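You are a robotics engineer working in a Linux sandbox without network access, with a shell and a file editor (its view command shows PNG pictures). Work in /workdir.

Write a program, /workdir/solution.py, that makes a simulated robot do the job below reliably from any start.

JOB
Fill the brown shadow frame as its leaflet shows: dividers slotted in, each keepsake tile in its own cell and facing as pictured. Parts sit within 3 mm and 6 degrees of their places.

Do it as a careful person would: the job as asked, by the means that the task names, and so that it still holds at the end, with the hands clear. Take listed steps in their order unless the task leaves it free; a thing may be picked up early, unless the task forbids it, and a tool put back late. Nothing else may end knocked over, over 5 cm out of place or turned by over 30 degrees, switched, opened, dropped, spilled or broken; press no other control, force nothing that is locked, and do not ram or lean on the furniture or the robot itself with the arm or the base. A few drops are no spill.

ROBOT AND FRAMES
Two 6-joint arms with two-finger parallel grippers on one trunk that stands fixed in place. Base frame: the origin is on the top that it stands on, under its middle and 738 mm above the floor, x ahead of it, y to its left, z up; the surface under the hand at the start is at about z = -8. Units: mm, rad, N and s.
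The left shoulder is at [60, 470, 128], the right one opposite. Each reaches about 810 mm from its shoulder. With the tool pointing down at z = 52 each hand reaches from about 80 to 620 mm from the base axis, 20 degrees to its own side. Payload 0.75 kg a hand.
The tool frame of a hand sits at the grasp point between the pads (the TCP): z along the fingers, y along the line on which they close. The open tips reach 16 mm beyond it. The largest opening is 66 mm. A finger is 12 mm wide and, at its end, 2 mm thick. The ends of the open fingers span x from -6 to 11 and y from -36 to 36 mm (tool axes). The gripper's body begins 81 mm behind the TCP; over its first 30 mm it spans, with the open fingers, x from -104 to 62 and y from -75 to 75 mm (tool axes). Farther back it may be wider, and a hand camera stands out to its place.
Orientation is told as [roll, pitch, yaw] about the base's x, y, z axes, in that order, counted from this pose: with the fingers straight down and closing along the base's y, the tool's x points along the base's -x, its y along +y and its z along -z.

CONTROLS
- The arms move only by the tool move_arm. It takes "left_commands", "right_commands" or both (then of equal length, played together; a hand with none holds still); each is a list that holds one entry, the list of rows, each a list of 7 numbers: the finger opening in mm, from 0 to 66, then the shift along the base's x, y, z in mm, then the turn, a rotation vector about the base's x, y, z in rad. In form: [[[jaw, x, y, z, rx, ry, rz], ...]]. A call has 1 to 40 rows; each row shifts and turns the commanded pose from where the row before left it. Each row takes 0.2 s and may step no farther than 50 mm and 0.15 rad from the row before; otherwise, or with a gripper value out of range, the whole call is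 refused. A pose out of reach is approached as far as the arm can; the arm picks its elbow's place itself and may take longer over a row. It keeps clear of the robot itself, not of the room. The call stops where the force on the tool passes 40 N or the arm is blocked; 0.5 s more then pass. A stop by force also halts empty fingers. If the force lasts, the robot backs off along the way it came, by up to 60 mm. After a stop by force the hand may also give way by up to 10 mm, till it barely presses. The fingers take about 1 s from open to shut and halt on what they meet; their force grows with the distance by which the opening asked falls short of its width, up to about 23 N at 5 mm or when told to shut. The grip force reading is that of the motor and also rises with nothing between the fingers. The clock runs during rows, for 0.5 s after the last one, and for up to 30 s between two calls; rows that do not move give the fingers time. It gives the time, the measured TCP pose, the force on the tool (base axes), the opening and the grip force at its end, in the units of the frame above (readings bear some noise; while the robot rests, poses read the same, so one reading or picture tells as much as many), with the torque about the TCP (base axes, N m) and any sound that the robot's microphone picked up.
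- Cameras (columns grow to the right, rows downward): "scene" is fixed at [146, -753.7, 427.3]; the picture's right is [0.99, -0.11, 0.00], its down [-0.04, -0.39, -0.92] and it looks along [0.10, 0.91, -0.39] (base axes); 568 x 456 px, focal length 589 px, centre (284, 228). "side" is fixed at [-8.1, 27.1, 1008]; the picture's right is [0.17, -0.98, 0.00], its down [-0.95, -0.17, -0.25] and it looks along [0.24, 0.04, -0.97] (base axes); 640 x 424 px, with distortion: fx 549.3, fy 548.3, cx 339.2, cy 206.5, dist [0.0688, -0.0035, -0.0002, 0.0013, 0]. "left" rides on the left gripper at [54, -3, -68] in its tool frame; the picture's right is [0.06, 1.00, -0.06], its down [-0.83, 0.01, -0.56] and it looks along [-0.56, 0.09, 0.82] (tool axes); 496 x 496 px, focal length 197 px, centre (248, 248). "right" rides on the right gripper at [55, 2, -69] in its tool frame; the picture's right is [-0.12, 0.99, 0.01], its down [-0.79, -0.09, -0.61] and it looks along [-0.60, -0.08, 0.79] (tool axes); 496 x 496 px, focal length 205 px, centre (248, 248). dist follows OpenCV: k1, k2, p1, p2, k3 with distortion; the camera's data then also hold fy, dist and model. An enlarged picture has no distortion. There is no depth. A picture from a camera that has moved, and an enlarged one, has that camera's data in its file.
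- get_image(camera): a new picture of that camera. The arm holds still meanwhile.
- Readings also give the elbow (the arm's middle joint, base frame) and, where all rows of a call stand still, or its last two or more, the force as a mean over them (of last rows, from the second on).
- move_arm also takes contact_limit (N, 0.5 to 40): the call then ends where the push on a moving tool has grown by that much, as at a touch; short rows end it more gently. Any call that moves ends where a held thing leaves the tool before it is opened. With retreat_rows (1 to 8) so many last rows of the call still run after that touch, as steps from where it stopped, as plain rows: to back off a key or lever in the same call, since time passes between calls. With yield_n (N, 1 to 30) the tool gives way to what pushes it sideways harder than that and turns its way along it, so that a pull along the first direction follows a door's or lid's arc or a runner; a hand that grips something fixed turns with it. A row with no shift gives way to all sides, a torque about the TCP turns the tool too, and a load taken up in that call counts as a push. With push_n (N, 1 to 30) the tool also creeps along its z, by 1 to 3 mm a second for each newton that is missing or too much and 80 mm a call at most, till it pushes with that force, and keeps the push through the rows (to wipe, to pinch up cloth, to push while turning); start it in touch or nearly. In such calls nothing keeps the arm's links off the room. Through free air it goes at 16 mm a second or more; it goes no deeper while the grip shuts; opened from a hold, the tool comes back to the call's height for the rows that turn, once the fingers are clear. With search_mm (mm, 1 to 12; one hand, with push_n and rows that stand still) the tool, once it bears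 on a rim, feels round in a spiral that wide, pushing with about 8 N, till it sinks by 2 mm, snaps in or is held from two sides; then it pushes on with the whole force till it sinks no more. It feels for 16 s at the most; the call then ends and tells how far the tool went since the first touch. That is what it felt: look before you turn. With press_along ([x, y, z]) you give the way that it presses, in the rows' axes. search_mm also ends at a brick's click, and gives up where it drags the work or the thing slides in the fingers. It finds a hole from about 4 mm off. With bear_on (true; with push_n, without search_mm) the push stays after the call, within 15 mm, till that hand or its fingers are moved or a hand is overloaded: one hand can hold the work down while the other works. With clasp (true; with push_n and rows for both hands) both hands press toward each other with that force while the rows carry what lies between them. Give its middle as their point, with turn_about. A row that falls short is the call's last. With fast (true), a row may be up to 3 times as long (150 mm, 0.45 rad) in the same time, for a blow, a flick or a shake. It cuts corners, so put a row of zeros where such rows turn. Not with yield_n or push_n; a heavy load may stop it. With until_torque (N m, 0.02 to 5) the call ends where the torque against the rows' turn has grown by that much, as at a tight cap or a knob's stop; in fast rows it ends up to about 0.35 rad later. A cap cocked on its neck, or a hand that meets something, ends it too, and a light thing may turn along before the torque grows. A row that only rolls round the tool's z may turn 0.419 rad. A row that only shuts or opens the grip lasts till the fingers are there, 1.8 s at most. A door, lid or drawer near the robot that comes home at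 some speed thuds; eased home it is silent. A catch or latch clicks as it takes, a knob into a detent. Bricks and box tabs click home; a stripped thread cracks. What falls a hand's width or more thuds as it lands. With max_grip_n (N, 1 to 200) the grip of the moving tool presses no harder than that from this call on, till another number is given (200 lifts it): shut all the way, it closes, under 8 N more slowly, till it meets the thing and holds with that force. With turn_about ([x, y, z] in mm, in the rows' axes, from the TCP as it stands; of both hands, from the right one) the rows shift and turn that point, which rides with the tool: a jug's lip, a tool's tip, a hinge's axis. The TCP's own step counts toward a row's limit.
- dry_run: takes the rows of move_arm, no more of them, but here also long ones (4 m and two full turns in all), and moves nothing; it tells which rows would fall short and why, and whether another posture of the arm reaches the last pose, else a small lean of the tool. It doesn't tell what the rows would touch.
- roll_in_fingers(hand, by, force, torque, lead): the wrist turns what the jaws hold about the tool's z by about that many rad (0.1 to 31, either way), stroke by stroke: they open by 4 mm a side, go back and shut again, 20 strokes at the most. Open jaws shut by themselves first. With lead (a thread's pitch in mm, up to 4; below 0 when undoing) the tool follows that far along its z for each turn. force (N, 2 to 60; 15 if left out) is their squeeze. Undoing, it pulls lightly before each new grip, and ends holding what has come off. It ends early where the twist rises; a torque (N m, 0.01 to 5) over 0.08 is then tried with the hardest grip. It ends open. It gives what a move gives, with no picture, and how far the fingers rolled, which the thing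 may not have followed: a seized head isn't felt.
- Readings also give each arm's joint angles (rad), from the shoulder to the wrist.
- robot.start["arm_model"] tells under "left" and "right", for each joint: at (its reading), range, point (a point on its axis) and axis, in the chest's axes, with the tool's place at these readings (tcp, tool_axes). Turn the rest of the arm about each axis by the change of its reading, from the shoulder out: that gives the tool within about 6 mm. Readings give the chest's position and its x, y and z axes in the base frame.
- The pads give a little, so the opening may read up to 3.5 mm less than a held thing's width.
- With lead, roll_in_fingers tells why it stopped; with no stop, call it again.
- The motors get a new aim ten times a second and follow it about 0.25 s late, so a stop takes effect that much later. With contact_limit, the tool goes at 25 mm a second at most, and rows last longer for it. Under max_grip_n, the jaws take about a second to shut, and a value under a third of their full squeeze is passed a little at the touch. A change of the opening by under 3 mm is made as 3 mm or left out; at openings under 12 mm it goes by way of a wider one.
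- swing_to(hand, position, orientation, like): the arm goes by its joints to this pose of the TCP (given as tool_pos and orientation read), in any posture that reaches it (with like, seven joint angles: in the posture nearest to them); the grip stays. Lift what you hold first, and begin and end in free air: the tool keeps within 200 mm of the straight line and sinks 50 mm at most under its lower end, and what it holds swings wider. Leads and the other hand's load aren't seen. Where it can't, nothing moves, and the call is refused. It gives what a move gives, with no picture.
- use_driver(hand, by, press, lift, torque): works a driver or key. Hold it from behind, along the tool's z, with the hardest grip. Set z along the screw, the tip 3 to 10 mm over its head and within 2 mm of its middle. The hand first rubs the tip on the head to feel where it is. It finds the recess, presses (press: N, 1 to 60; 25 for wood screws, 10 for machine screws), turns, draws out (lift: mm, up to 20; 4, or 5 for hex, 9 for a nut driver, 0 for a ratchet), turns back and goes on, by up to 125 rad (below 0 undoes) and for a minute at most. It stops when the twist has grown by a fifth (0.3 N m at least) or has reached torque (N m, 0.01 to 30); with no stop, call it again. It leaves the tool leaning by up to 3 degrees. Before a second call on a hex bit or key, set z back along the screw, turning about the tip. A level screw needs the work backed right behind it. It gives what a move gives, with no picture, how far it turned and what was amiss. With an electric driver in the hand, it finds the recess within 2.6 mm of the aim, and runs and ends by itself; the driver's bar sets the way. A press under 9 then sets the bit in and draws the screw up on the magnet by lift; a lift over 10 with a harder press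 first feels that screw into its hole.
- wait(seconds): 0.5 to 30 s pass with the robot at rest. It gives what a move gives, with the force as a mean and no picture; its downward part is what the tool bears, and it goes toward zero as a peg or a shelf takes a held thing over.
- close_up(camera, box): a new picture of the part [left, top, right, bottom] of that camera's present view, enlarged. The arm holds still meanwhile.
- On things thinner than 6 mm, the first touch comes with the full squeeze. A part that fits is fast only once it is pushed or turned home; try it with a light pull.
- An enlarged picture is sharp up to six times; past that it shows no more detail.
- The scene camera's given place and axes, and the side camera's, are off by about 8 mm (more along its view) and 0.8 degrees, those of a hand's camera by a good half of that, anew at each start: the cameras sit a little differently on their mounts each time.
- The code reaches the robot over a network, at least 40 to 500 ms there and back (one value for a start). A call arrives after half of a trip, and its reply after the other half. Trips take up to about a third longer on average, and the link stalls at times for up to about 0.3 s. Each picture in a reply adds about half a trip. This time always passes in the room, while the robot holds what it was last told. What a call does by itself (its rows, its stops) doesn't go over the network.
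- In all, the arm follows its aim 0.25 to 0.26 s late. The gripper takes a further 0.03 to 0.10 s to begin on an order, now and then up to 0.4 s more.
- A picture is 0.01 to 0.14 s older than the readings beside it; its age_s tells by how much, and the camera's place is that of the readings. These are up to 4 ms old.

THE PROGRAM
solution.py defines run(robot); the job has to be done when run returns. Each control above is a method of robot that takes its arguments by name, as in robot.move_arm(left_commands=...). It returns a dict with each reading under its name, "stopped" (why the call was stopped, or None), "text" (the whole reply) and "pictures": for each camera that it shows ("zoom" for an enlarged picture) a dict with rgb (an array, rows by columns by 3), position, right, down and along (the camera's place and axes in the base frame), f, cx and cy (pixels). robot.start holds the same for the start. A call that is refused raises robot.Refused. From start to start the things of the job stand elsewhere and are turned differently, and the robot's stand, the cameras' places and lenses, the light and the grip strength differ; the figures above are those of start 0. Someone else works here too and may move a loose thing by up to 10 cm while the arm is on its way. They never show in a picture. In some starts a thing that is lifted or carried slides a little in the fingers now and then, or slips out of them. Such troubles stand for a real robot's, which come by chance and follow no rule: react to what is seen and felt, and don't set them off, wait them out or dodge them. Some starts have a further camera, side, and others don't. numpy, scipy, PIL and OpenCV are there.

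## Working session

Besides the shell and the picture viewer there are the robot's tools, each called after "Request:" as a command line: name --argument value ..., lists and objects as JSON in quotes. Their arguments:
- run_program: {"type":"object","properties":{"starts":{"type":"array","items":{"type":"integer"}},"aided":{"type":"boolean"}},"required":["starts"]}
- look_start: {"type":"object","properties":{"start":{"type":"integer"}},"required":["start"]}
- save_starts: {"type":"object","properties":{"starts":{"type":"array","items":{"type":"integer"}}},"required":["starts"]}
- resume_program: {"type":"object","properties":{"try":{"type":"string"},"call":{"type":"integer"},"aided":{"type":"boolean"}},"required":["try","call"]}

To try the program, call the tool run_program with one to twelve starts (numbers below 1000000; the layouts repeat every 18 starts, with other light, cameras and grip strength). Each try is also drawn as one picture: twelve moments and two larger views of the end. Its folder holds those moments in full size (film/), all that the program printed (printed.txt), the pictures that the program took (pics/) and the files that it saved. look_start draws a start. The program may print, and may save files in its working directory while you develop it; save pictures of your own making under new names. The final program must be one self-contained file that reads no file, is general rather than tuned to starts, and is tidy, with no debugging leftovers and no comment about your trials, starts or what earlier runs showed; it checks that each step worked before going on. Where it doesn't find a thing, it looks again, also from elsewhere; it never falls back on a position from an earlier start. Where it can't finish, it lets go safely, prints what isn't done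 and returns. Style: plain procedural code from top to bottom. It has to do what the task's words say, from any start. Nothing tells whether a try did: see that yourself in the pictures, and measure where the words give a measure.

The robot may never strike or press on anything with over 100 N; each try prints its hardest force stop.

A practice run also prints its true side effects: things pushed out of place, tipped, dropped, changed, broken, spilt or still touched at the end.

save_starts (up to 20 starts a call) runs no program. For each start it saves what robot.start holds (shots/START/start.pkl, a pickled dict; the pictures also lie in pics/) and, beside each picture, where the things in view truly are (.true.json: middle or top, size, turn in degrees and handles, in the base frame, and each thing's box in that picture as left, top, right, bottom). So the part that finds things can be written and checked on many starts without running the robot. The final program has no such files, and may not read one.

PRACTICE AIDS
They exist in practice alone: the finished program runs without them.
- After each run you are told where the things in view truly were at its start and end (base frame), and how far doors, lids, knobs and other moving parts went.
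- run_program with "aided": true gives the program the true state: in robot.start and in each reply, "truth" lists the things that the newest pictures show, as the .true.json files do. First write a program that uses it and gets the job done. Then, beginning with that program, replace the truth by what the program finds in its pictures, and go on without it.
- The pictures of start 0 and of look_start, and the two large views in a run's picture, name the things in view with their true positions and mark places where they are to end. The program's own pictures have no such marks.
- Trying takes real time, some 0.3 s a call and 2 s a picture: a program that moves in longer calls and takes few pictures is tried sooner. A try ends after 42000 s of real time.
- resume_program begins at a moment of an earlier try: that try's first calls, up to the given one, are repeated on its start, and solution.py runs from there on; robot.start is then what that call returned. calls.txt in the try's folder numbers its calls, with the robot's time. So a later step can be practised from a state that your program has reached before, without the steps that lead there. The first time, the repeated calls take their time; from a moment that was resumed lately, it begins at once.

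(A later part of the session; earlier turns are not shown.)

```bash
cd /workdir && cat src/30_shapes.py src/40_vision.py
```

```text
# ---------------------------------------------------------------- shapes
# A shape is a list of prisms. Sizes are those of a kit whose frame is 184 mm long; the kit's scale is measured.

TABLE, WALNUT, LINING, BIRCH, OAK = (135, 152, 162), (135, 92, 62), (205, 188, 150), (225, 212, 185), (170, 130, 80)
FINGER, PAPER = (22, 28, 32), (230, 230, 220)


def rectangle(x0, x1, y0, y1):
    return np.array([[x0, y0], [x1, y0], [x1, y1], [x0, y1]], float)


def arc(x, y, radius, first=0.0, last=2 * np.pi, count=20):
    angles = np.linspace(first, last, count, endpoint=False)
    return np.c_[x + radius * np.cos(angles), y + radius * np.sin(angles)]


def prism(loops, low, high, cap, side=None, frame=np.eye(4), pitch=1.5):
    """Outlines drawn out along z. "edges" holds points on its edges, each with the edge's direction."""
    start, end, before = (np.vstack([np.roll(loop, k, 0) for loop in loops]) for k in (0, -1, 1))
    sharp = (unit(end - start) * unit(start - before)).sum(1) < 0.7
    lines = [(np.r_[a, z], np.r_[b, z]) for a, b in zip(start, end) for z in (low, high) if z == high or high - low > 1]
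    lines += [(np.r_[a, low], np.r_[a, high]) for a in start[sharp] if high - low > 1]
    edges = []
    for a, b in lines:
        count = max(2, int(norm(b - a) / pitch + 0.37))
        edges += [np.r_[a + (b - a) * (k + 0.5) / count, unit(b - a)] for k in range(count)]
    return {"from": start, "to": end, "z": (low, high), "cap": cap, "side": side or cap, "frame": frame,
            "edges": np.c_[apply(frame, np.array(edges)[:, :3]), np.array(edges)[:, 3:] @ frame[:3, :3].T]}


FILM = 1e-5
ON_EDGE = spin(np.pi / 2, 0, 0)
HALF_TURN = spin(0, 0, np.pi)
RIM, FLOOR, GROOVE_X, GROOVE_Y = 26.6, 5.1, 28.5, 22.5
HALF_LENGTH, DIVIDER_HEIGHT, STAND_HEIGHT = {"long": 86.4, "short": 68.4}, 21.9, 8.0
BASE_HEIGHT = 12.0
BASE_COLOURS = {"spool": (55, 135, 120), "heart": (70, 120, 50), "truck": (185, 145, 30), "star": (42, 68, 118),
                "photo": (200, 130, 125)}
TILE_HEIGHTS = {"spool": 41.0, "heart": 34.0, "truck": 35.5, "star": 34.0, "photo": 34.0}


def frame_shape():
    x, y, steps = 84.2, 66.2, ((-2.2, 0), (-2.2, 2.8), (2.2, 2.8), (2.2, 0))
    half = [(-x, -y)] + [(g + a, -y - b) for g in (-GROOVE_X, GROOVE_X) for a, b in steps]
    half += [(x, -y)] + [(x + b, g + a) for g in (-GROOVE_Y, GROOVE_Y) for a, b in steps]
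    inside = np.vstack([half, np.negative(half)])
    return [prism([rectangle(-91.85, 91.85, -73.87, 73.87), inside], 0, RIM, WALNUT, pitch=2.0),
            prism([inside], FLOOR, FLOOR + FILM, LINING, pitch=2.0)]


def divider_shape(kind):
    """A long divider is notched from above, a short one from below."""
    end, notch, top = HALF_LENGTH[kind], GROOVE_X if kind == "long" else GROOVE_Y, DIVIDER_HEIGHT
    steps = ((2.1, top), (2.1, top / 2), (-2.1, top / 2), (-2.1, top))
    outline = np.array([(-end, top), (-end, 0), (end, 0), (end, top)] + [(g + a, z) for g in (notch, -notch) for a, z in steps])
    return [prism([outline if kind == "long" else outline * (1, -1) + (0, top)], -1.5, 1.5, BIRCH, frame=ON_EDGE)]


def stand_shape():
    blocks = [rectangle(x - 8, x + 8, y + k - 3.3, y + k + 3.3) for x, y, k in grid((-55, 55), (-60, -20, 20, 60), (-5.5, 5.5))]
    return [prism([rectangle(-70, 70, -80, 80)], 0, STAND_HEIGHT, OAK), prism(blocks, STAND_HEIGHT, 16, OAK, pitch=5.0)]


def tile_shape(kind):
    low, top = BASE_HEIGHT, TILE_HEIGHTS[kind]
    shape = [prism([rectangle(-26.2, 26.2, -20.2, 20.2)], 0, low, BASE_COLOURS[kind])]
    if kind == "spool":
        shape += [prism([arc(0, 0, 11)], z, z + 3.2, (200, 160, 120)) for z in (low, top - 3.2)]
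        shape += [prism([arc(0, 0, 9.9)], low + 3.2, top - 3.2, (140, 45, 50))]
    elif kind == "heart":
        lobe = arc(7.5, 5.8, 7.85, -0.8, 3.0, 11)
        shape += [prism([np.vstack([(0, -12.4), lobe, (0, 7.3), lobe[::-1] * (-1, 1)])], low, top, (185, 60, 60))]
    elif kind == "star":
        points = arc(0, 0, 1, 0.5 * np.pi, 2.5 * np.pi, 10) * np.array([16.4, 9.75] * 5)[:, None]
        shape += [prism([points - (0, 1.45)], low, top, (205, 165, 60))]
    elif kind == "photo":
        shape += [prism([rectangle(-16.85, 16.85, -12.85, 12.85)], low, top, (215, 215, 210), (190, 145, 105)),
                  prism([rectangle(-15.7, 15.7, -11.7, 11.7)], top, top + FILM, (80, 80, 80))]
    else:
        shape += [prism([rectangle(-21.8, 21.8, -8.65, 8.65)], 17, 26.6, (50, 65, 100)),
                  prism([rectangle(-9.7, 6.8, -8.65, 8.65)], 26.6, top, (50, 65, 100)),
                  prism([rectangle(8.9, 20.4, -7.2, 7.2)], 26.6, 26.6 + FILM, (40, 40, 42)),
                  prism([arc(x, low + 5.9, 5.9, count=10) for x in (-13.6, 13.6)], -9.6, 9.6, (30, 30, 30), frame=ON_EDGE)]
    return shape


SHEET, SHEET_HALF = spin(np.pi / 3, 0, 0) @ shift(0, 146, 0), np.array([202.0, 146.0])
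PLAN, PLAN_SCALE = SHEET @ shift(146, -85, 0), 0.475


def plan_shape():
    """The leaflet's picture of the filled frame from above, in the frame's own size."""
    return [prism([rectangle(-91.85, 91.85, -73.87, 73.87)], -FILM, 0, (85, 50, 38)),
            prism([rectangle(-83.5, 83.5, -65.5, 65.5)], 0, FILM, (135, 130, 110))]


def leaflet_shape(top):
    """The leaning sheet, up to a height on it, with its last row of drawings as patches; the last one is the plan."""
    (x, y), drawing = SHEET_HALF, np.array([(-42, -15), (22, -36), (44, 12), (-22, 36)])
    return [prism([rectangle(-x, x, -y, top)], -FILM, 0, PAPER, frame=SHEET, pitch=6.0),
            prism([drawing - (292, 0), drawing - (195, 0)], 0, FILM, (165, 150, 130), frame=PLAN, pitch=9.0),
            prism([drawing - (97, 0), rectangle(-43.5, 43.5, -35, 35)], 0, FILM, (115, 100, 80), frame=PLAN, pitch=3.0)]


PAD_X, TIP_Z = 3.7, 16.0


def finger_points(opening, side, back):
    """A finger's inner front, outer front and inner rear corner, so far back from its tip, in the tool's frame."""
    inner, front = opening / 2 - 0.1 + 0.1 * back, PAD_X + 5 + 0.195 * back
    return np.array([(front, side * inner, TIP_Z - back), (front, side * (inner + 1.7 + 0.34 * back), TIP_Z - back),
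                     (PAD_X - 5 - 0.365 * back, side * inner, TIP_Z - back)])


def fingers_shape(opening):
    shape = []
    for side, other in itertools.product((-1, 1), (1, 2)):
        tip, root = finger_points(opening, side, 0), finger_points(opening, side, 30)
        u, v = unit(tip[other] - tip[0]), unit(root[0] - tip[0])
        face = pose(np.c_[u, v, np.cross(u, v)], tip[0])
        outline = apply(inv(face), [tip[0], tip[other], root[other], root[0]])[:, :2]
        shape.append(prism([outline], 0, FILM, FINGER, frame=face, pitch=1.0))
    return shape


SHAPES = {"frame": frame_shape(), "stand": stand_shape(), "plan": plan_shape(), "leaflet": leaflet_shape(SHEET_HALF[1]),
          "leaflet foot": leaflet_shape(-35), **{kind: divider_shape(kind) for kind in HALF_LENGTH},
          **{kind: tile_shape(kind) for kind in BASE_COLOURS}}


def make_thing(kind, where, scale):
    return dict(kind=kind, shape=SHAPES[kind], pose=where, scale=scale)


def backdrop(where, colour):
    """A wide plain surface."""
    return dict(shape=[prism([rectangle(-400, 400, -400, 400)], -0.2, -0.1, colour, pitch=400)], pose=where, scale=1.0)
# ---------------------------------------------------------------- pictures and model fitting
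# A view is a picture with its camera's pose; a thing is a shape with a pose and a scale.


def make_view(picture, camera):
    rgb = np.asarray(picture["rgb"], np.float32)
    return dict(f=picture["f"], centre=np.array([picture["cx"], picture["cy"]]) - 0.5, pose=camera,
                image=cv2.GaussianBlur(rgb, (0, 0), 0.8), clear=np.ones(rgb.shape[:2], np.uint8))


def pixels(view, points):
    local = apply(inv(view["pose"]), points)
    return view["centre"] + view["f"] * local[..., :2] / np.maximum(local[..., 2:], 1.0)


def rays(view, uv):
    local = np.concatenate([(uv - view["centre"]) / view["f"], np.ones_like(uv[..., :1])], -1)
    return unit(local @ view["pose"][:3, :3].T)


def sample(image, uv, border=cv2.BORDER_REPLICATE):
    return cv2.remap(image, np.clip(uv, -9, 9999).astype(np.float32), None, cv2.INTER_LINEAR, borderMode=border)


def is_clear(view, uv):
    """Which of these pixels lie in the picture and are not hidden by the fingers."""
    padded = np.pad(view["clear"][3:-3, 3:-3], 3)
    u, v = (np.clip(uv[..., k], 0, padded.shape[1 - k] - 1).round().astype(int) for k in (0, 1))
    return padded[v, u] > 0


def tones(rgb):
    """Brightness and two opponent colours on a log scale: differences don't change with exposure or colour cast."""
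    r, g, b = np.moveaxis(np.log(np.asarray(rgb, np.float32) + 25), -1, 0)
    return np.stack([(r + g + b) / 6, (r - b) * 0.707, (2 * g - r - b) * 0.408], -1)


def plane_picture(view, plane, xs, ys):
    """What the view shows on a grid in a plane (rows follow ys), and where that is visible."""
    x, y = np.meshgrid(xs, ys)
    uv = pixels(view, apply(plane, np.stack([x, y, 0 * x], -1)))
    return sample(view["image"], uv), is_clear(view, uv)


def placement(thing):
    return thing["pose"] @ np.diag([thing["scale"]] * 3 + [1])


def corners(thing):
    points = [apply(p["frame"], np.c_[p["from"], np.full(len(p["from"]), z)]) for p in thing["shape"] for z in p["z"]]
    return apply(placement(thing), np.vstack(points))


def middle_of(thing):
    return apply(placement(thing), (0, 0, DIVIDER_HEIGHT / 2))


def is_flat(thing):
    return bool(lean_of(thing["pose"]) > 0.9)


def cast(things, eye, directions):
    """Distance and expected colour along rays from the eye; where no thing is met, the table's colour."""
    depth = np.full(len(directions), np.inf)
    colour = np.tile(np.array(TABLE, float), (len(directions), 1))
    for thing, part in ((thing, part) for thing in things for part in thing["shape"]):
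        local = inv(placement(thing) @ part["frame"])
        origin, ways = apply(local, eye), directions @ local[:3, :3].T + 1e-12
        low = (np.r_[part["from"].min(0), part["z"][0]] - origin) / ways
        high = (np.r_[part["from"].max(0), part["z"][1]] - origin) / ways
        near = np.flatnonzero(np.minimum(low, high).max(1) <= np.maximum(low, high).min(1))
        if not len(near):
            continue
        way, side, start = ways[near], part["to"] - part["from"], part["from"] - origin[:2]
        cross = way[:, :1] * side[:, 1] - way[:, 1:2] * side[:, 0] + 1e-15
        far = (start[:, 0] * side[:, 1] - start[:, 1] * side[:, 0]) / cross
        along = (start[:, 0] * way[:, 1:2] - start[:, 1] * way[:, :1]) / cross
        crossed, z = (along >= 0) & (along < 1), origin[2] + far * way[:, 2:]
        to_side = np.where(crossed & (far > 0) & (z >= part["z"][0]) & (z <= part["z"][1]), far, np.inf)
        to_cap = np.minimum(low[near, 2], high[near, 2])
        on_cap = ((crossed & (far > to_cap[:, None])).sum(1) % 2 == 1) & (to_cap > 0)
        met = side[to_side.argmin(1)]
        normal = np.where(on_cap[:, None], (0, 0, 1), unit(np.c_[met[:, 1], -met[:, 0], np.zeros(len(met))]))
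        upward = -np.sign((normal * way).sum(1)) * (normal @ unit(local[:3, 2]))
        shade = np.where(on_cap[:, None], part["cap"], part["side"]) * (0.55 + 0.45 * np.clip(upward, 0, 1))[:, None]
        distance = np.where(on_cap, to_cap, to_side.min(1))
        first = distance < depth[near]
        depth[near[first]], colour[near[first]] = distance[first], shade[first]
    return depth, colour


def visible_edges(view, thing, others):
    """Points on the thing's edges that the view shows, their normals in the picture and the tone step expected there."""
    edges = np.vstack([part["edges"] for part in thing["shape"]])
    points, ways = apply(placement(thing), edges[:, :3]), edges[:, 3:] @ thing["pose"][:3, :3].T
    eye, uv = view["pose"][:3, 3], pixels(view, points)
    along, distance = pixels(view, points + 0.1 * ways) - uv, norm(points - eye, axis=1)
    kept = np.flatnonzero(is_clear(view, uv) & (norm(along, axis=1) * distance > 0.025 * view["f"]))
    normals = unit(along[kept])[:, ::-1] * (-1, 1)
    beside = np.vstack([uv[kept] + normals * k for k in (-1.2, -0.02, 0.02, 1.2)])
    depth, colour = cast([thing] + list(others), eye, rays(view, beside))
    depth, tone = depth.reshape(4, len(kept)), tones(colour).reshape(4, len(kept), 3)
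    steps = np.diff(tone, axis=0)
    sizes = norm(steps, axis=2)
    good = (depth[1:3].max(0) > distance[kept] - 0.3) & (sizes[1] > 0.05) & (sizes[0] + sizes[2] < 0.05)
    view["kept"] = kept[good]  # DEV
    return points[kept[good]], normals[good], steps[1][good]


def edge_candidates(view, uv, normals, expected, reach):
    """Edges in the picture along each normal: their offsets, and how well each agrees with the expected step."""
    offsets = np.arange(-reach - 2, reach + 3)
    line, across = uv[:, None] + normals[:, None] * offsets[:, None], normals[:, None, ::-1] * (-1, 1)
    rgb = sum(sample(view["image"], line + across * k) for k in (-1.5, 0, 1.5)) / 3
    tone = tones(rgb)
    step = (tone[:, 2:] - tone[:, :-2])[:, 1:-1]
    size = norm(step, axis=2)
    agreement = np.clip((unit(step) * unit(expected)[:, None]).sum(2), 0, 1) ** 2 * size ** 2 / (size ** 2 + 0.05 ** 2)
    slope = norm(rgb[:, 2:] - rgb[:, :-2], axis=2)
    a, b, c = slope[:, :-2], slope[:, 1:-1], slope[:, 2:]
    peak = (b > a) & (b >= c)
    return offsets[2:-2] + peak * 0.5 * (a - c) / np.minimum(a - 2 * b + c, -1e-6), agreement * peak


def edge_terms(view, thing, others, spread):
    """Edge points, how their pixels move per mm, and the candidates found for them."""
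    points, normals, expected = visible_edges(view, thing, others)
    if len(points) < 4:
        return None
    uv = pixels(view, points)
    rates = np.stack([((pixels(view, points + 0.01 * e) - uv) * normals).sum(1) / 0.01 for e in np.eye(3)], 1)
    return (points, rates) + edge_candidates(view, uv, normals, expected, int(3 * spread) + 2)


def fit(views, thing, others, doubt, spread=8.0, axes=None):
    """Move a thing till its edges lie on those in the views.

    doubt says how far it may be off: three shifts and three turns, about the given axes or else its own.
    The result's "score" is the share of its visible edges that were found.
    """
    thing = dict(thing, score=0.0, count=0)
    axes = np.eye(4) if axes is None else inv(thing["pose"]) @ axes
    prior, total = np.diag(1 / np.square(doubt)), np.zeros(6)
    for spread in np.geomspace(spread, 0.8, int(2.5 * np.log(spread)) + 2):
        terms = [term for term in (edge_terms(view, thing, others, spread) for view in views) if term]
        if not terms:
            return dict(thing, score=0.0, count=0)
        points, rates, offsets, agreement = (np.vstack(column) for column in zip(*terms))
        turn, pivot = (thing["pose"] @ axes)[:3, :3], (thing["pose"] @ axes)[:3, 3]
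        jacobian, step = np.c_[rates @ turn, np.cross(points - pivot, rates) @ turn], np.zeros(6)
        for _ in range(8):
            pull = agreement * np.exp(-0.5 * ((offsets - (jacobian @ step)[:, None]) / spread) ** 2)
            found = pull.sum(1)
            aim, weight = (pull * offsets).sum(1) / (found + 1e-9), found / (found + 0.15) / (2 * spread) ** 2
            information = jacobian.T @ (jacobian * weight[:, None]) + prior
            step = np.linalg.solve(information, jacobian.T @ (weight * aim) - prior @ total)
        total += step
        thing.update(pose=nudged(thing["pose"], np.r_[turn @ step[:3], turn @ step[3:]], pivot),
                     score=float(np.mean(found > 0.12)), count=len(found), spread=np.sqrt(np.diag(inv(information))))
    return thing


def match(views, thing, others, motions, width):
    """How well the thing's edges meet steps about width mm wide in the views, after each of several motions."""
    total, count = np.zeros(len(motions)), 0
    for view in views:
        points, normals, expected = visible_edges(view, thing, others)
        points, normals, expected = (a[::len(a) // 250 + 1] for a in (points, normals, expected))
        if len(points) < 4:
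            continue
        size = max(1.2, width * view["f"] / norm(points.mean(0) - view["pose"][:3, 3]))
        tone = tones(cv2.GaussianBlur(view["image"], (0, 0), size / 2))
        uv = pixels(view, points @ np.swapaxes(motions[:, :3, :3], 1, 2) + motions[:, None, :3, 3])
        step = sample(tone, uv + size * normals) - sample(tone, uv - size * normals)
        likeness = (step * unit(expected)).sum(2) / (norm(step, axis=2) + 0.3 * norm(expected, axis=1))
        total += (likeness * np.abs(likeness) * is_clear(view, uv)).sum(1)
        count += len(points)
    return total / max(count, 1)


def search(views, thing, others, reach, turn, width, axes):
    """The thing, shifted and turned in the x-y plane of the axes to where it matches the views best."""
    radius = norm(corners(thing) - axes[:3, 3], axis=1).max()
    xs, ys = (np.linspace(-far, far, 2 * int(far / width) + 1) for far in np.broadcast_to(reach, 2))
    turns = np.linspace(-turn, turn, 2 * int(np.ceil(0.6 * turn * radius / width)) + 1)
    slides = axes @ np.array([shift(x, y, 0) for x, y in grid(xs, ys)])
    motions = np.vstack([slides @ spin(0, 0, angle) @ inv(axes) for angle in turns])
    return dict(thing, pose=motions[match(views, thing, others, motions, width).argmax()] @ thing["pose"])


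def locate(views, thing, others, doubt, reach, turn, axes=None):
    """Fit a thing from where it is expected and from the best place nearby; the better fit counts."""
    axes = shift(*thing["pose"][:3, 3]) if axes is None else axes
    width = max(0.7, np.min(reach) / 9)
    spread = np.clip(1.5 * width * views[0]["f"] / norm(thing["pose"][:3, 3] - views[0]["pose"][:3, 3]), 3, 14)
    fits = [fit(views, search(views, thing, others, reach, turn, width, axes), others, doubt, spread, axes)]
    if fits[0]["score"] < 0.93:
        fits.append(fit(views, thing, others, doubt, max(spread, 6), axes))
        fits.append(fit(views, search(views, fits[0], others, 6, 0.02, 1.0, axes), others, doubt, 5, axes))
    return max(fits, key=lambda found: found["score"])


def hide_hands(view, arm):
    """Mark what the hand's own fingers and the other arm cover as not clear."""
    def fingers(hand):
        return [apply(tool_pose(hand), np.vstack([finger_points(hand["opening"], side, back) for back in (0, 65)]))
                for side in (-1, 1)]

    ring = np.c_[arc(0, 0, 1.1), np.zeros(20)] @ view["pose"][:3, :3].T
    other = fingers(arm["other"]) + [ball[:3] + ball[3] * ring for ball in balls(arm["other"], arm["other"]["q"])]
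    roots = [apply(tool_pose(arm), grid((-25, 19), side * (arm["opening"] / 2 + np.array([8, 150])), (-50, -29))) for side in (-1, 1)]
    for block in fingers(arm) + roots + [block for block in other if apply(inv(view["pose"]), block)[:, 2].min() > 10]:
        hull = cv2.convexHull(pixels(view, block).clip(-9000, 9000).astype(np.int32))
        cv2.fillConvexPoly(view["clear"], hull, 0)
        cv2.polylines(view["clear"], [hull], True, 0, int(view["f"] / 60) + 6)


def look(arm, points=None, margin=12):
    """A picture from the arm's camera, enlarged round the given points."""
    lens = arm["lens"]
    size = np.array(lens["rgb"].shape[1::-1])
    middle, half = size / 2, size / 2
    if points is not None:
        whole = dict(f=lens["f"], centre=np.array([lens["cx"], lens["cy"]]), pose=tool_pose(arm) @ arm["mount"])
        uv = np.clip(pixels(whole, points), 0, size)
        half = size * np.clip(((np.ptp(uv, axis=0) / 2 + margin) / size).max(), 1 / 12, 0.5)
        middle = np.clip((uv.min(0) + uv.max(0)) / 2, half, size - half)
    box = np.r_[middle - half, middle + half].round().astype(int).tolist()
    picture = arm["robot"].close_up(camera=arm["name"], box=box)["pictures"]["zoom"]
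    arm["q"] = inverse(arm, camera_pose(picture) @ inv(arm["told_mount"]), arm["q"])
    view = dict(make_view(picture, tool_pose(arm) @ arm["mount"]), q=arm["q"], arm=arm["name"])
    hide_hands(view, arm)
    keep_view(view, picture)  # DEV
    return view


def facing(arm, eye, target, yaw):
    """The tool pose that puts the camera at eye and has the target in the clear part of its picture."""
    turn = rot((0, 0, yaw)) @ DOWN
    now, wanted = turn @ unit(np.array([-0.13, 0, 1])), unit(np.subtract(target, eye))
    turn = rot(unit(np.cross(now, wanted)) * np.arccos(np.clip(now @ wanted, -1, 1))) @ turn
    return pose(turn, eye - turn @ arm["mount"][:3, 3])
```

```bash
cd /workdir && cat src/45_scanning.py src/50_calib.py src/60_moves.py
```

```text
# ---------------------------------------------------------------- scanning pictures for things


def likeness_map(picture, clear, pattern):
    """How much each part of a picture looks like a pattern, from -1 to 1; faint and hidden parts count for less."""
    tone, pattern = tones(picture), tones(pattern)
    tone[~clear] = np.median(tone[clear], axis=0) if clear.any() else 0
    tone, pattern = tone - tone.mean((0, 1)), pattern - pattern.mean((0, 1))
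    strength = cv2.matchTemplate(tone, pattern, cv2.TM_CCORR) / np.sum(pattern ** 2)
    return cv2.matchTemplate(tone, pattern, cv2.TM_CCOEFF_NORMED) * np.clip(2 * np.abs(strength), 0, 1)


def scan(view, thing, others, reach, turns, pitch):
    """Copies of a thing, shifted and turned over the table to wherever the view looks like it."""
    eye, middle, found = view["pose"][:3, 3], corners(thing).mean(0), []
    blur = 0.4 * pitch * view["f"] / norm(middle - eye)
    view = dict(view, image=cv2.GaussianBlur(view["image"], (0, 0), blur))
    for turn in turns:
        turned = dict(thing, pose=nudged(thing["pose"], np.r_[0, 0, 0, 0, 0, turn], middle))
        plane = shift(*middle) @ spin(0, 0, yaw_of(turned["pose"]))
        ways = corners(turned) - eye
        outline = apply(inv(plane), eye + ways * (middle[2] - eye[2]) / ways[:, 2:])
        half, extra = (np.abs(outline[:, :2]).max(0) / pitch).astype(int) + 3, int(reach / pitch)
        xs, ys = (np.arange(-n, n + 1) * pitch for n in half)
        points = apply(plane, grid(ys, xs, (0,))[:, (1, 0, 2)])
        pattern = cast([turned] + others, eye, unit(points - eye))[1].reshape(len(ys), len(xs), 3)
        picture, clear = plane_picture(view, plane, *(np.arange(-n, n + 1) * pitch for n in half + extra))
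        likeness = likeness_map(picture, clear, cv2.GaussianBlur(pattern, (0, 0), 0.7))
        for row, column in np.argwhere((likeness > 0.28) & (likeness == cv2.dilate(likeness, np.ones((7, 21))))):
            step = plane[:3, :3] @ (column - extra, row - extra, 0) * pitch
            found.append(dict(turned, pose=shift(*step) @ turned["pose"], likeness=float(likeness[row, column])))
    return found


def stripes(views, place, flat, scale):
    """Dividers that rest at the height of a place, wherever the views show a pale stripe with their length and notches."""
    xs, ys, found = np.arange(-220, 221, 2), np.arange(-140, 141), []
    top, inner = (3 * scale, int(9.5 * scale)) if flat else (DIVIDER_HEIGHT * scale, 0)
    posture = shift(0, DIVIDER_HEIGHT * scale / 2, top / 2) @ ON_EDGE if flat else np.eye(4)
    along = np.abs(np.arange(-100, 101, 2)) / scale
    patterns = {"long": (along < HALF_LENGTH["long"]) - 6.0 * (np.abs(along - GROOVE_X) < 2),
                "short": (along < HALF_LENGTH["short"]) - 6.0 * flat * (np.abs(along - GROOVE_Y) < 2)}
    for turn in np.arange(0, np.pi, 0.016):
        plane, paleness = shift(*place) @ spin(0, 0, turn), -0.4
        for view in views:
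            picture, clear = plane_picture(view, plane @ shift(0, 0, top), xs, ys)
            light = np.moveaxis(np.log(picture + 25), -1, 0).copy()
            steps = [(np.roll(light, side * inner, 1) - np.roll(light, side * (inner + 3 + flat), 1)).max(0) for side in (-1, 1)]
            paleness += np.clip(np.minimum(*steps) / 0.12, 0, 1) * clear / len(views)
        for kind, pattern in patterns.items():
            likeness = cv2.filter2D(paleness, -1, pattern[None], borderType=cv2.BORDER_CONSTANT)
            for row, column in np.argwhere((likeness > 21) & (likeness == cv2.dilate(likeness, np.ones((9, 61))))):
                where = plane @ shift(xs[column], ys[row], 0) @ posture
                found.append(dict(make_thing(kind, where, scale), likeness=likeness[row, column]))
    return found


def same_place(thing, other):
    offset = (middle_of(thing) - middle_of(other)) @ rot((0, 0, yaw_of(other["pose"])))
    return np.all(np.abs(offset[:2]) < ((100, 8) if thing["kind"] in HALF_LENGTH else 30))


def distinct(things, count):
    """The likeliest of each group of things that lie in much the same place, best first."""
    kept = []
    for thing in sorted(things, key=lambda thing: -thing["likeness"]):
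        if not any(same_place(thing, other) for other in kept):
            kept.append(thing)
        if len(kept) == count:
            break
    return kept


def spot(views, thing, places, turns, pitch):
    """Scan round each of these places in the two views that show it best."""
    found, spread = [], norm(np.ptp(corners(thing), axis=0)) / 4 + 40
    for x, y in places:
        placed = dict(thing, pose=pose(thing["pose"][:3, :3], (x, y, thing["pose"][2, 3])))
        area = placed["pose"][:3, 3] + spread * grid(*[np.linspace(-1, 1, 5)] * 2, (0,))
        shares = [is_clear(view, pixels(view, area)).mean() - norm(area[12] - view["pose"][:3, 3]) / 2000 for view in views]
        for k in np.argsort(shares)[-2:]:
            found += scan(views[k], placed, [], 100, turns, pitch) if shares[k] > -0.1 else []
    return distinct(found, 4)
# ---------------------------------------------------------------- calibration


def solve_calibration(arms, sightings, fingers, frame):
    """Joint offsets, camera mounts, and the frame's pose and scale that explain the sightings. Gives their misses too."""
    def unpack(x):
        mounts = [pose(rot(x[k + 9:k + 12]), x[k + 6:k + 9]) for k in (0, 12)]
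        return ({name: (x[12 * k:12 * k + 6], arms[name]["told_mount"] @ mounts[k]) for k, name in enumerate(arms)},
                pose(rot((0, 0, x[27])), x[24:27]), x[28])

    def misses(x):
        guess, where, scale = unpack(x)
        rows = []
        for name, q, seen in sightings:
            camera = forward(arms[name], q + guess[name][0])[0] @ guess[name][1]
            rows.append(difference(camera @ pose(seen[:3, :3], seen[:3, 3] * scale), where) / np.repeat((0.6, 0.003), 3))
        for name, seen in fingers.items():
            rows.append(difference(guess[name][1] @ seen, shift(0, 0, TIP_Z)) / (0.15, 0.1, 0.15, 0.01, 0.03, 0.01))
        return np.r_[np.ravel(rows), (x - usual) / doubt]

    doubt = np.r_[np.tile(np.r_[0.025, 0.015, 0.015, 0.06, 0.04, 0.02, 6, 6, 6, 0.01, 0.01, 0.01], 2), 99, 99, 8, 1, 0.07]
    usual = np.r_[np.zeros(24), frame["pose"][:2, 3], -5, yaw_of(frame["pose"]), 1]
    x = least_squares(misses, usual, x_scale=doubt, max_nfev=6).x
    result = least_squares(misses, x, x_scale=doubt, loss="soft_l1", f_scale=2.5, max_nfev=12)
    guess, where, scale = unpack(result.x)
    for name, arm in arms.items():
        arm["offset"], arm["mount"] = guess[name]
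    return make_thing("frame", where, scale), norm(result.fun[:6 * len(sightings)].reshape(-1, 6), axis=1)


def sight_fingers(arm):
    """Where the middle of the fingertips lies in the camera's frame, or None."""
    tool = tool_pose(arm)
    view = look(arm, apply(tool, [finger_points(arm["opening"], side, 0)[0] for side in (-1, 1)]), 35)
    view = dict(view, pose=arm["mount"], clear=np.ones_like(view["clear"]))
    model = dict(shape=fingers_shape(arm["opening"]), pose=np.eye(4), scale=1.0)
    motions = np.array([shift(*step) for step in grid(*[np.arange(-8.0, 9.0)] * 3)])
    model["pose"] = motions[match([view], model, [], motions, 0.9).argmax()]
    model = fit([view], model, [], (3, 3, 3, 0.01, 0.003, 0.01), 5)
    log("fingers", view["n"], model["score"], model["pose"][:3, 3], rotvec(model["pose"][:3, :3]) * 57)  # DEV
    return inv(arm["mount"]) @ model["pose"] @ shift(0, 0, TIP_Z) if model["score"] > 0.45 else None


CALIBRATION_EYES = [(200, 150, 380, -0.3), (170, 40, 330, 0.6), (190, 215, 270, 0.5), (270, 250, 250, -0.8),
                    (200, 165, 320, -2.0), (250, 80, 300, -2.1), (220, 60, 220, -1.2), (150, 130, 230, -0.3)]


def calibrate(world, frame):
    """Look at the frame from several places with each hand. Gives the frame as measured, or None if that failed."""
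    arms, sightings, fingers = world["arms"], [], {}
    for name, arm in arms.items():
        park(world, arm["other"])
        for x, y, z, yaw in CALIBRATION_EYES:
            eye = np.array([min(x, frame["pose"][0, 3] + 30), y * arm["side"], z])
            if not glide(arm, facing(arm, eye, frame["pose"][:3, 3], yaw * arm["side"])):
                continue
            known = sum(seen[0] == name for seen in sightings) >= 3
            view = look(arm, corners(frame), 12 if known else 40)
            found = locate([view], frame, [], np.repeat((20, 0.08), 3), *((10, 0.03) if known else (45, 0.15)))
            log("cal", name, view["n"], round(found["score"], 2), found["count"], difference(found["pose"], frame["pose"]))  # DEV
            if found["score"] > 0.8:
                seen = inv(view["pose"]) @ found["pose"]
                sightings.append((name, view["q"], pose(seen[:3, :3], seen[:3, 3] / frame["scale"])))
                frame = solve_calibration(arms, sightings, fingers, frame)[0]
        glide(arm, pointing_down(150, 200 * arm["side"], 170, 0))
        seen = sight_fingers(arm)
        if seen is not None:
            fingers[name] = seen
    frame, misses = solve_calibration(arms, sightings, fingers, frame)
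    log("calibrated", misses, frame["pose"][:3, 3], np.degrees(yaw_of(frame["pose"])), frame["scale"] * 184, [np.degrees(a["offset"]) for a in arms.values()])  # DEV
    good = [seen[0] for seen, miss in zip(sightings, misses) if miss < 6]
    return frame if all(good.count(name) >= 5 for name in arms) else None
# ---------------------------------------------------------------- moving clear of things

STANDS = np.array([(0, 0, 10, 55), (0, 0, 60, 42)] + [(-10 - 0.42 * h, 0, 100 + h, 24 + 0.2 * h) for h in range(0, 420, 30)]
                  + [(60, y, z, r) for y in (-470, 470) for z, r in ((30, 72), (120, 55))])


def clearance(world, tool):
    """How far the hand, as a set of balls, stays from the robot's own stands and from the leaflet."""
    points = apply(tool, HAND[:, :3])
    gaps = (norm(points[:, None] - STANDS[:, :3], axis=2) - STANDS[:, 3]).min(1)
    if world.get("leaflet"):
        local = apply(inv(world["leaflet"]["pose"] @ SHEET), points)
        outside = np.c_[np.abs(local[:, :2]) - SHEET_HALF - 12, local[:, 2]]
        gaps = np.minimum(gaps, norm(np.maximum(outside, 0), axis=1))
    return (gaps - HAND[:, 3]).min()


def raised(arm, tool, height):
    """The pose at that height or above, moved out from the shoulder or in toward it as far as the arm needs."""
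    outward = unit((tool[:3, 3] - arm["points"][1]) * (1, 1, 0))
    for out in (0, 20, -20, 40, -40, 60, 90, 120):
        goal = shift(*(out * outward + (0, 0, max(0, height - tool[2, 3])))) @ tool
        if joints_for(arm, goal) is not None:
            return goal
    return tool


def gap_between(some, others):
    return (norm(some[:, None, :3] - others[:, :3], axis=2) - some[:, 3:] - others[:, 3]).min()


def arm_room(world, arm, q):
    """What is left of the margins round an arm: to the stands, the leaflet, the wall and the other arm."""
    gap = gap_between(balls(arm, q), balls(arm["other"], arm["other"]["q"]))
    return min(clearance(world, forward(arm, q + arm["offset"])[0]), elbow_room(arm, q) + 12, gap - world["gap"])


def route_room(world, arm, route):
    joints = [arm["q"]] + [joints_for(arm, goal) for goal in route]
    if any(q is None for q in joints):
        return -np.inf
    return min(arm_room(world, arm, q) for a, b in zip(joints, joints[1:]) for q in line_of_joints(arm, a, b, 25))


def travel(world, arm, goal):
    """Rise above the things on the table, go across, by a detour if need be, and come down to the goal."""
    now, height = tool_pose(arm), world["table"] + 105
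    up = [raised(arm, now, height)] if now[2, 3] < height - 10 else []
    down = [raised(arm, goal, height)] if goal[2, 3] < height - 10 else []
    detours = [[pointing_down(x, y * arm["side"], z, 0)] for x, y, z in ((210, 170, height), (230, 200, 250))]
    for detour in [[]] + detours:
        route = up + detour + down + [goal]
        if route_room(world, arm, route) > min(3, arm_room(world, arm, arm["q"]) - 3):
            return all(glide(arm, stop) for stop in route)
    log("no route", arm["name"], now[:3, 3], goal[:3, 3])  # DEV
    return False


def park(world, arm):
    goal = pointing_down(300, 370 * arm["side"], 275, 0)
    return norm(difference(goal, tool_pose(arm))[:3]) < 30 or travel(world, arm, goal)


def visit(world, points, offset, margin=12, arms=None, alone=True):
    """Bring a camera as near as may be to an offset from these points, and take their picture. None if no hand can."""
    target, steps = points.mean(0), (0, -40, 40, -85, 85, -135, 135, -200, 200)
    options = [(arm, target + offset + step) for arm in arms or world["arms"].values() for step in grid(steps, steps, (0, 70))]
    options.sort(key=lambda option: norm(option[1] - target - offset) + 0.2 * norm(option[1] - option[0]["command"][:3, 3]))
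    for arm, eye in options:
        goal = facing(arm, eye, target, 0)
        if eye[1] * arm["side"] > -70 and clearance(world, goal) > 15 and joints_for(arm, goal) is not None:
            if (not alone or park(world, arm["other"])) and travel(world, arm, goal):
                return look(arm, points, margin)
    return None
```

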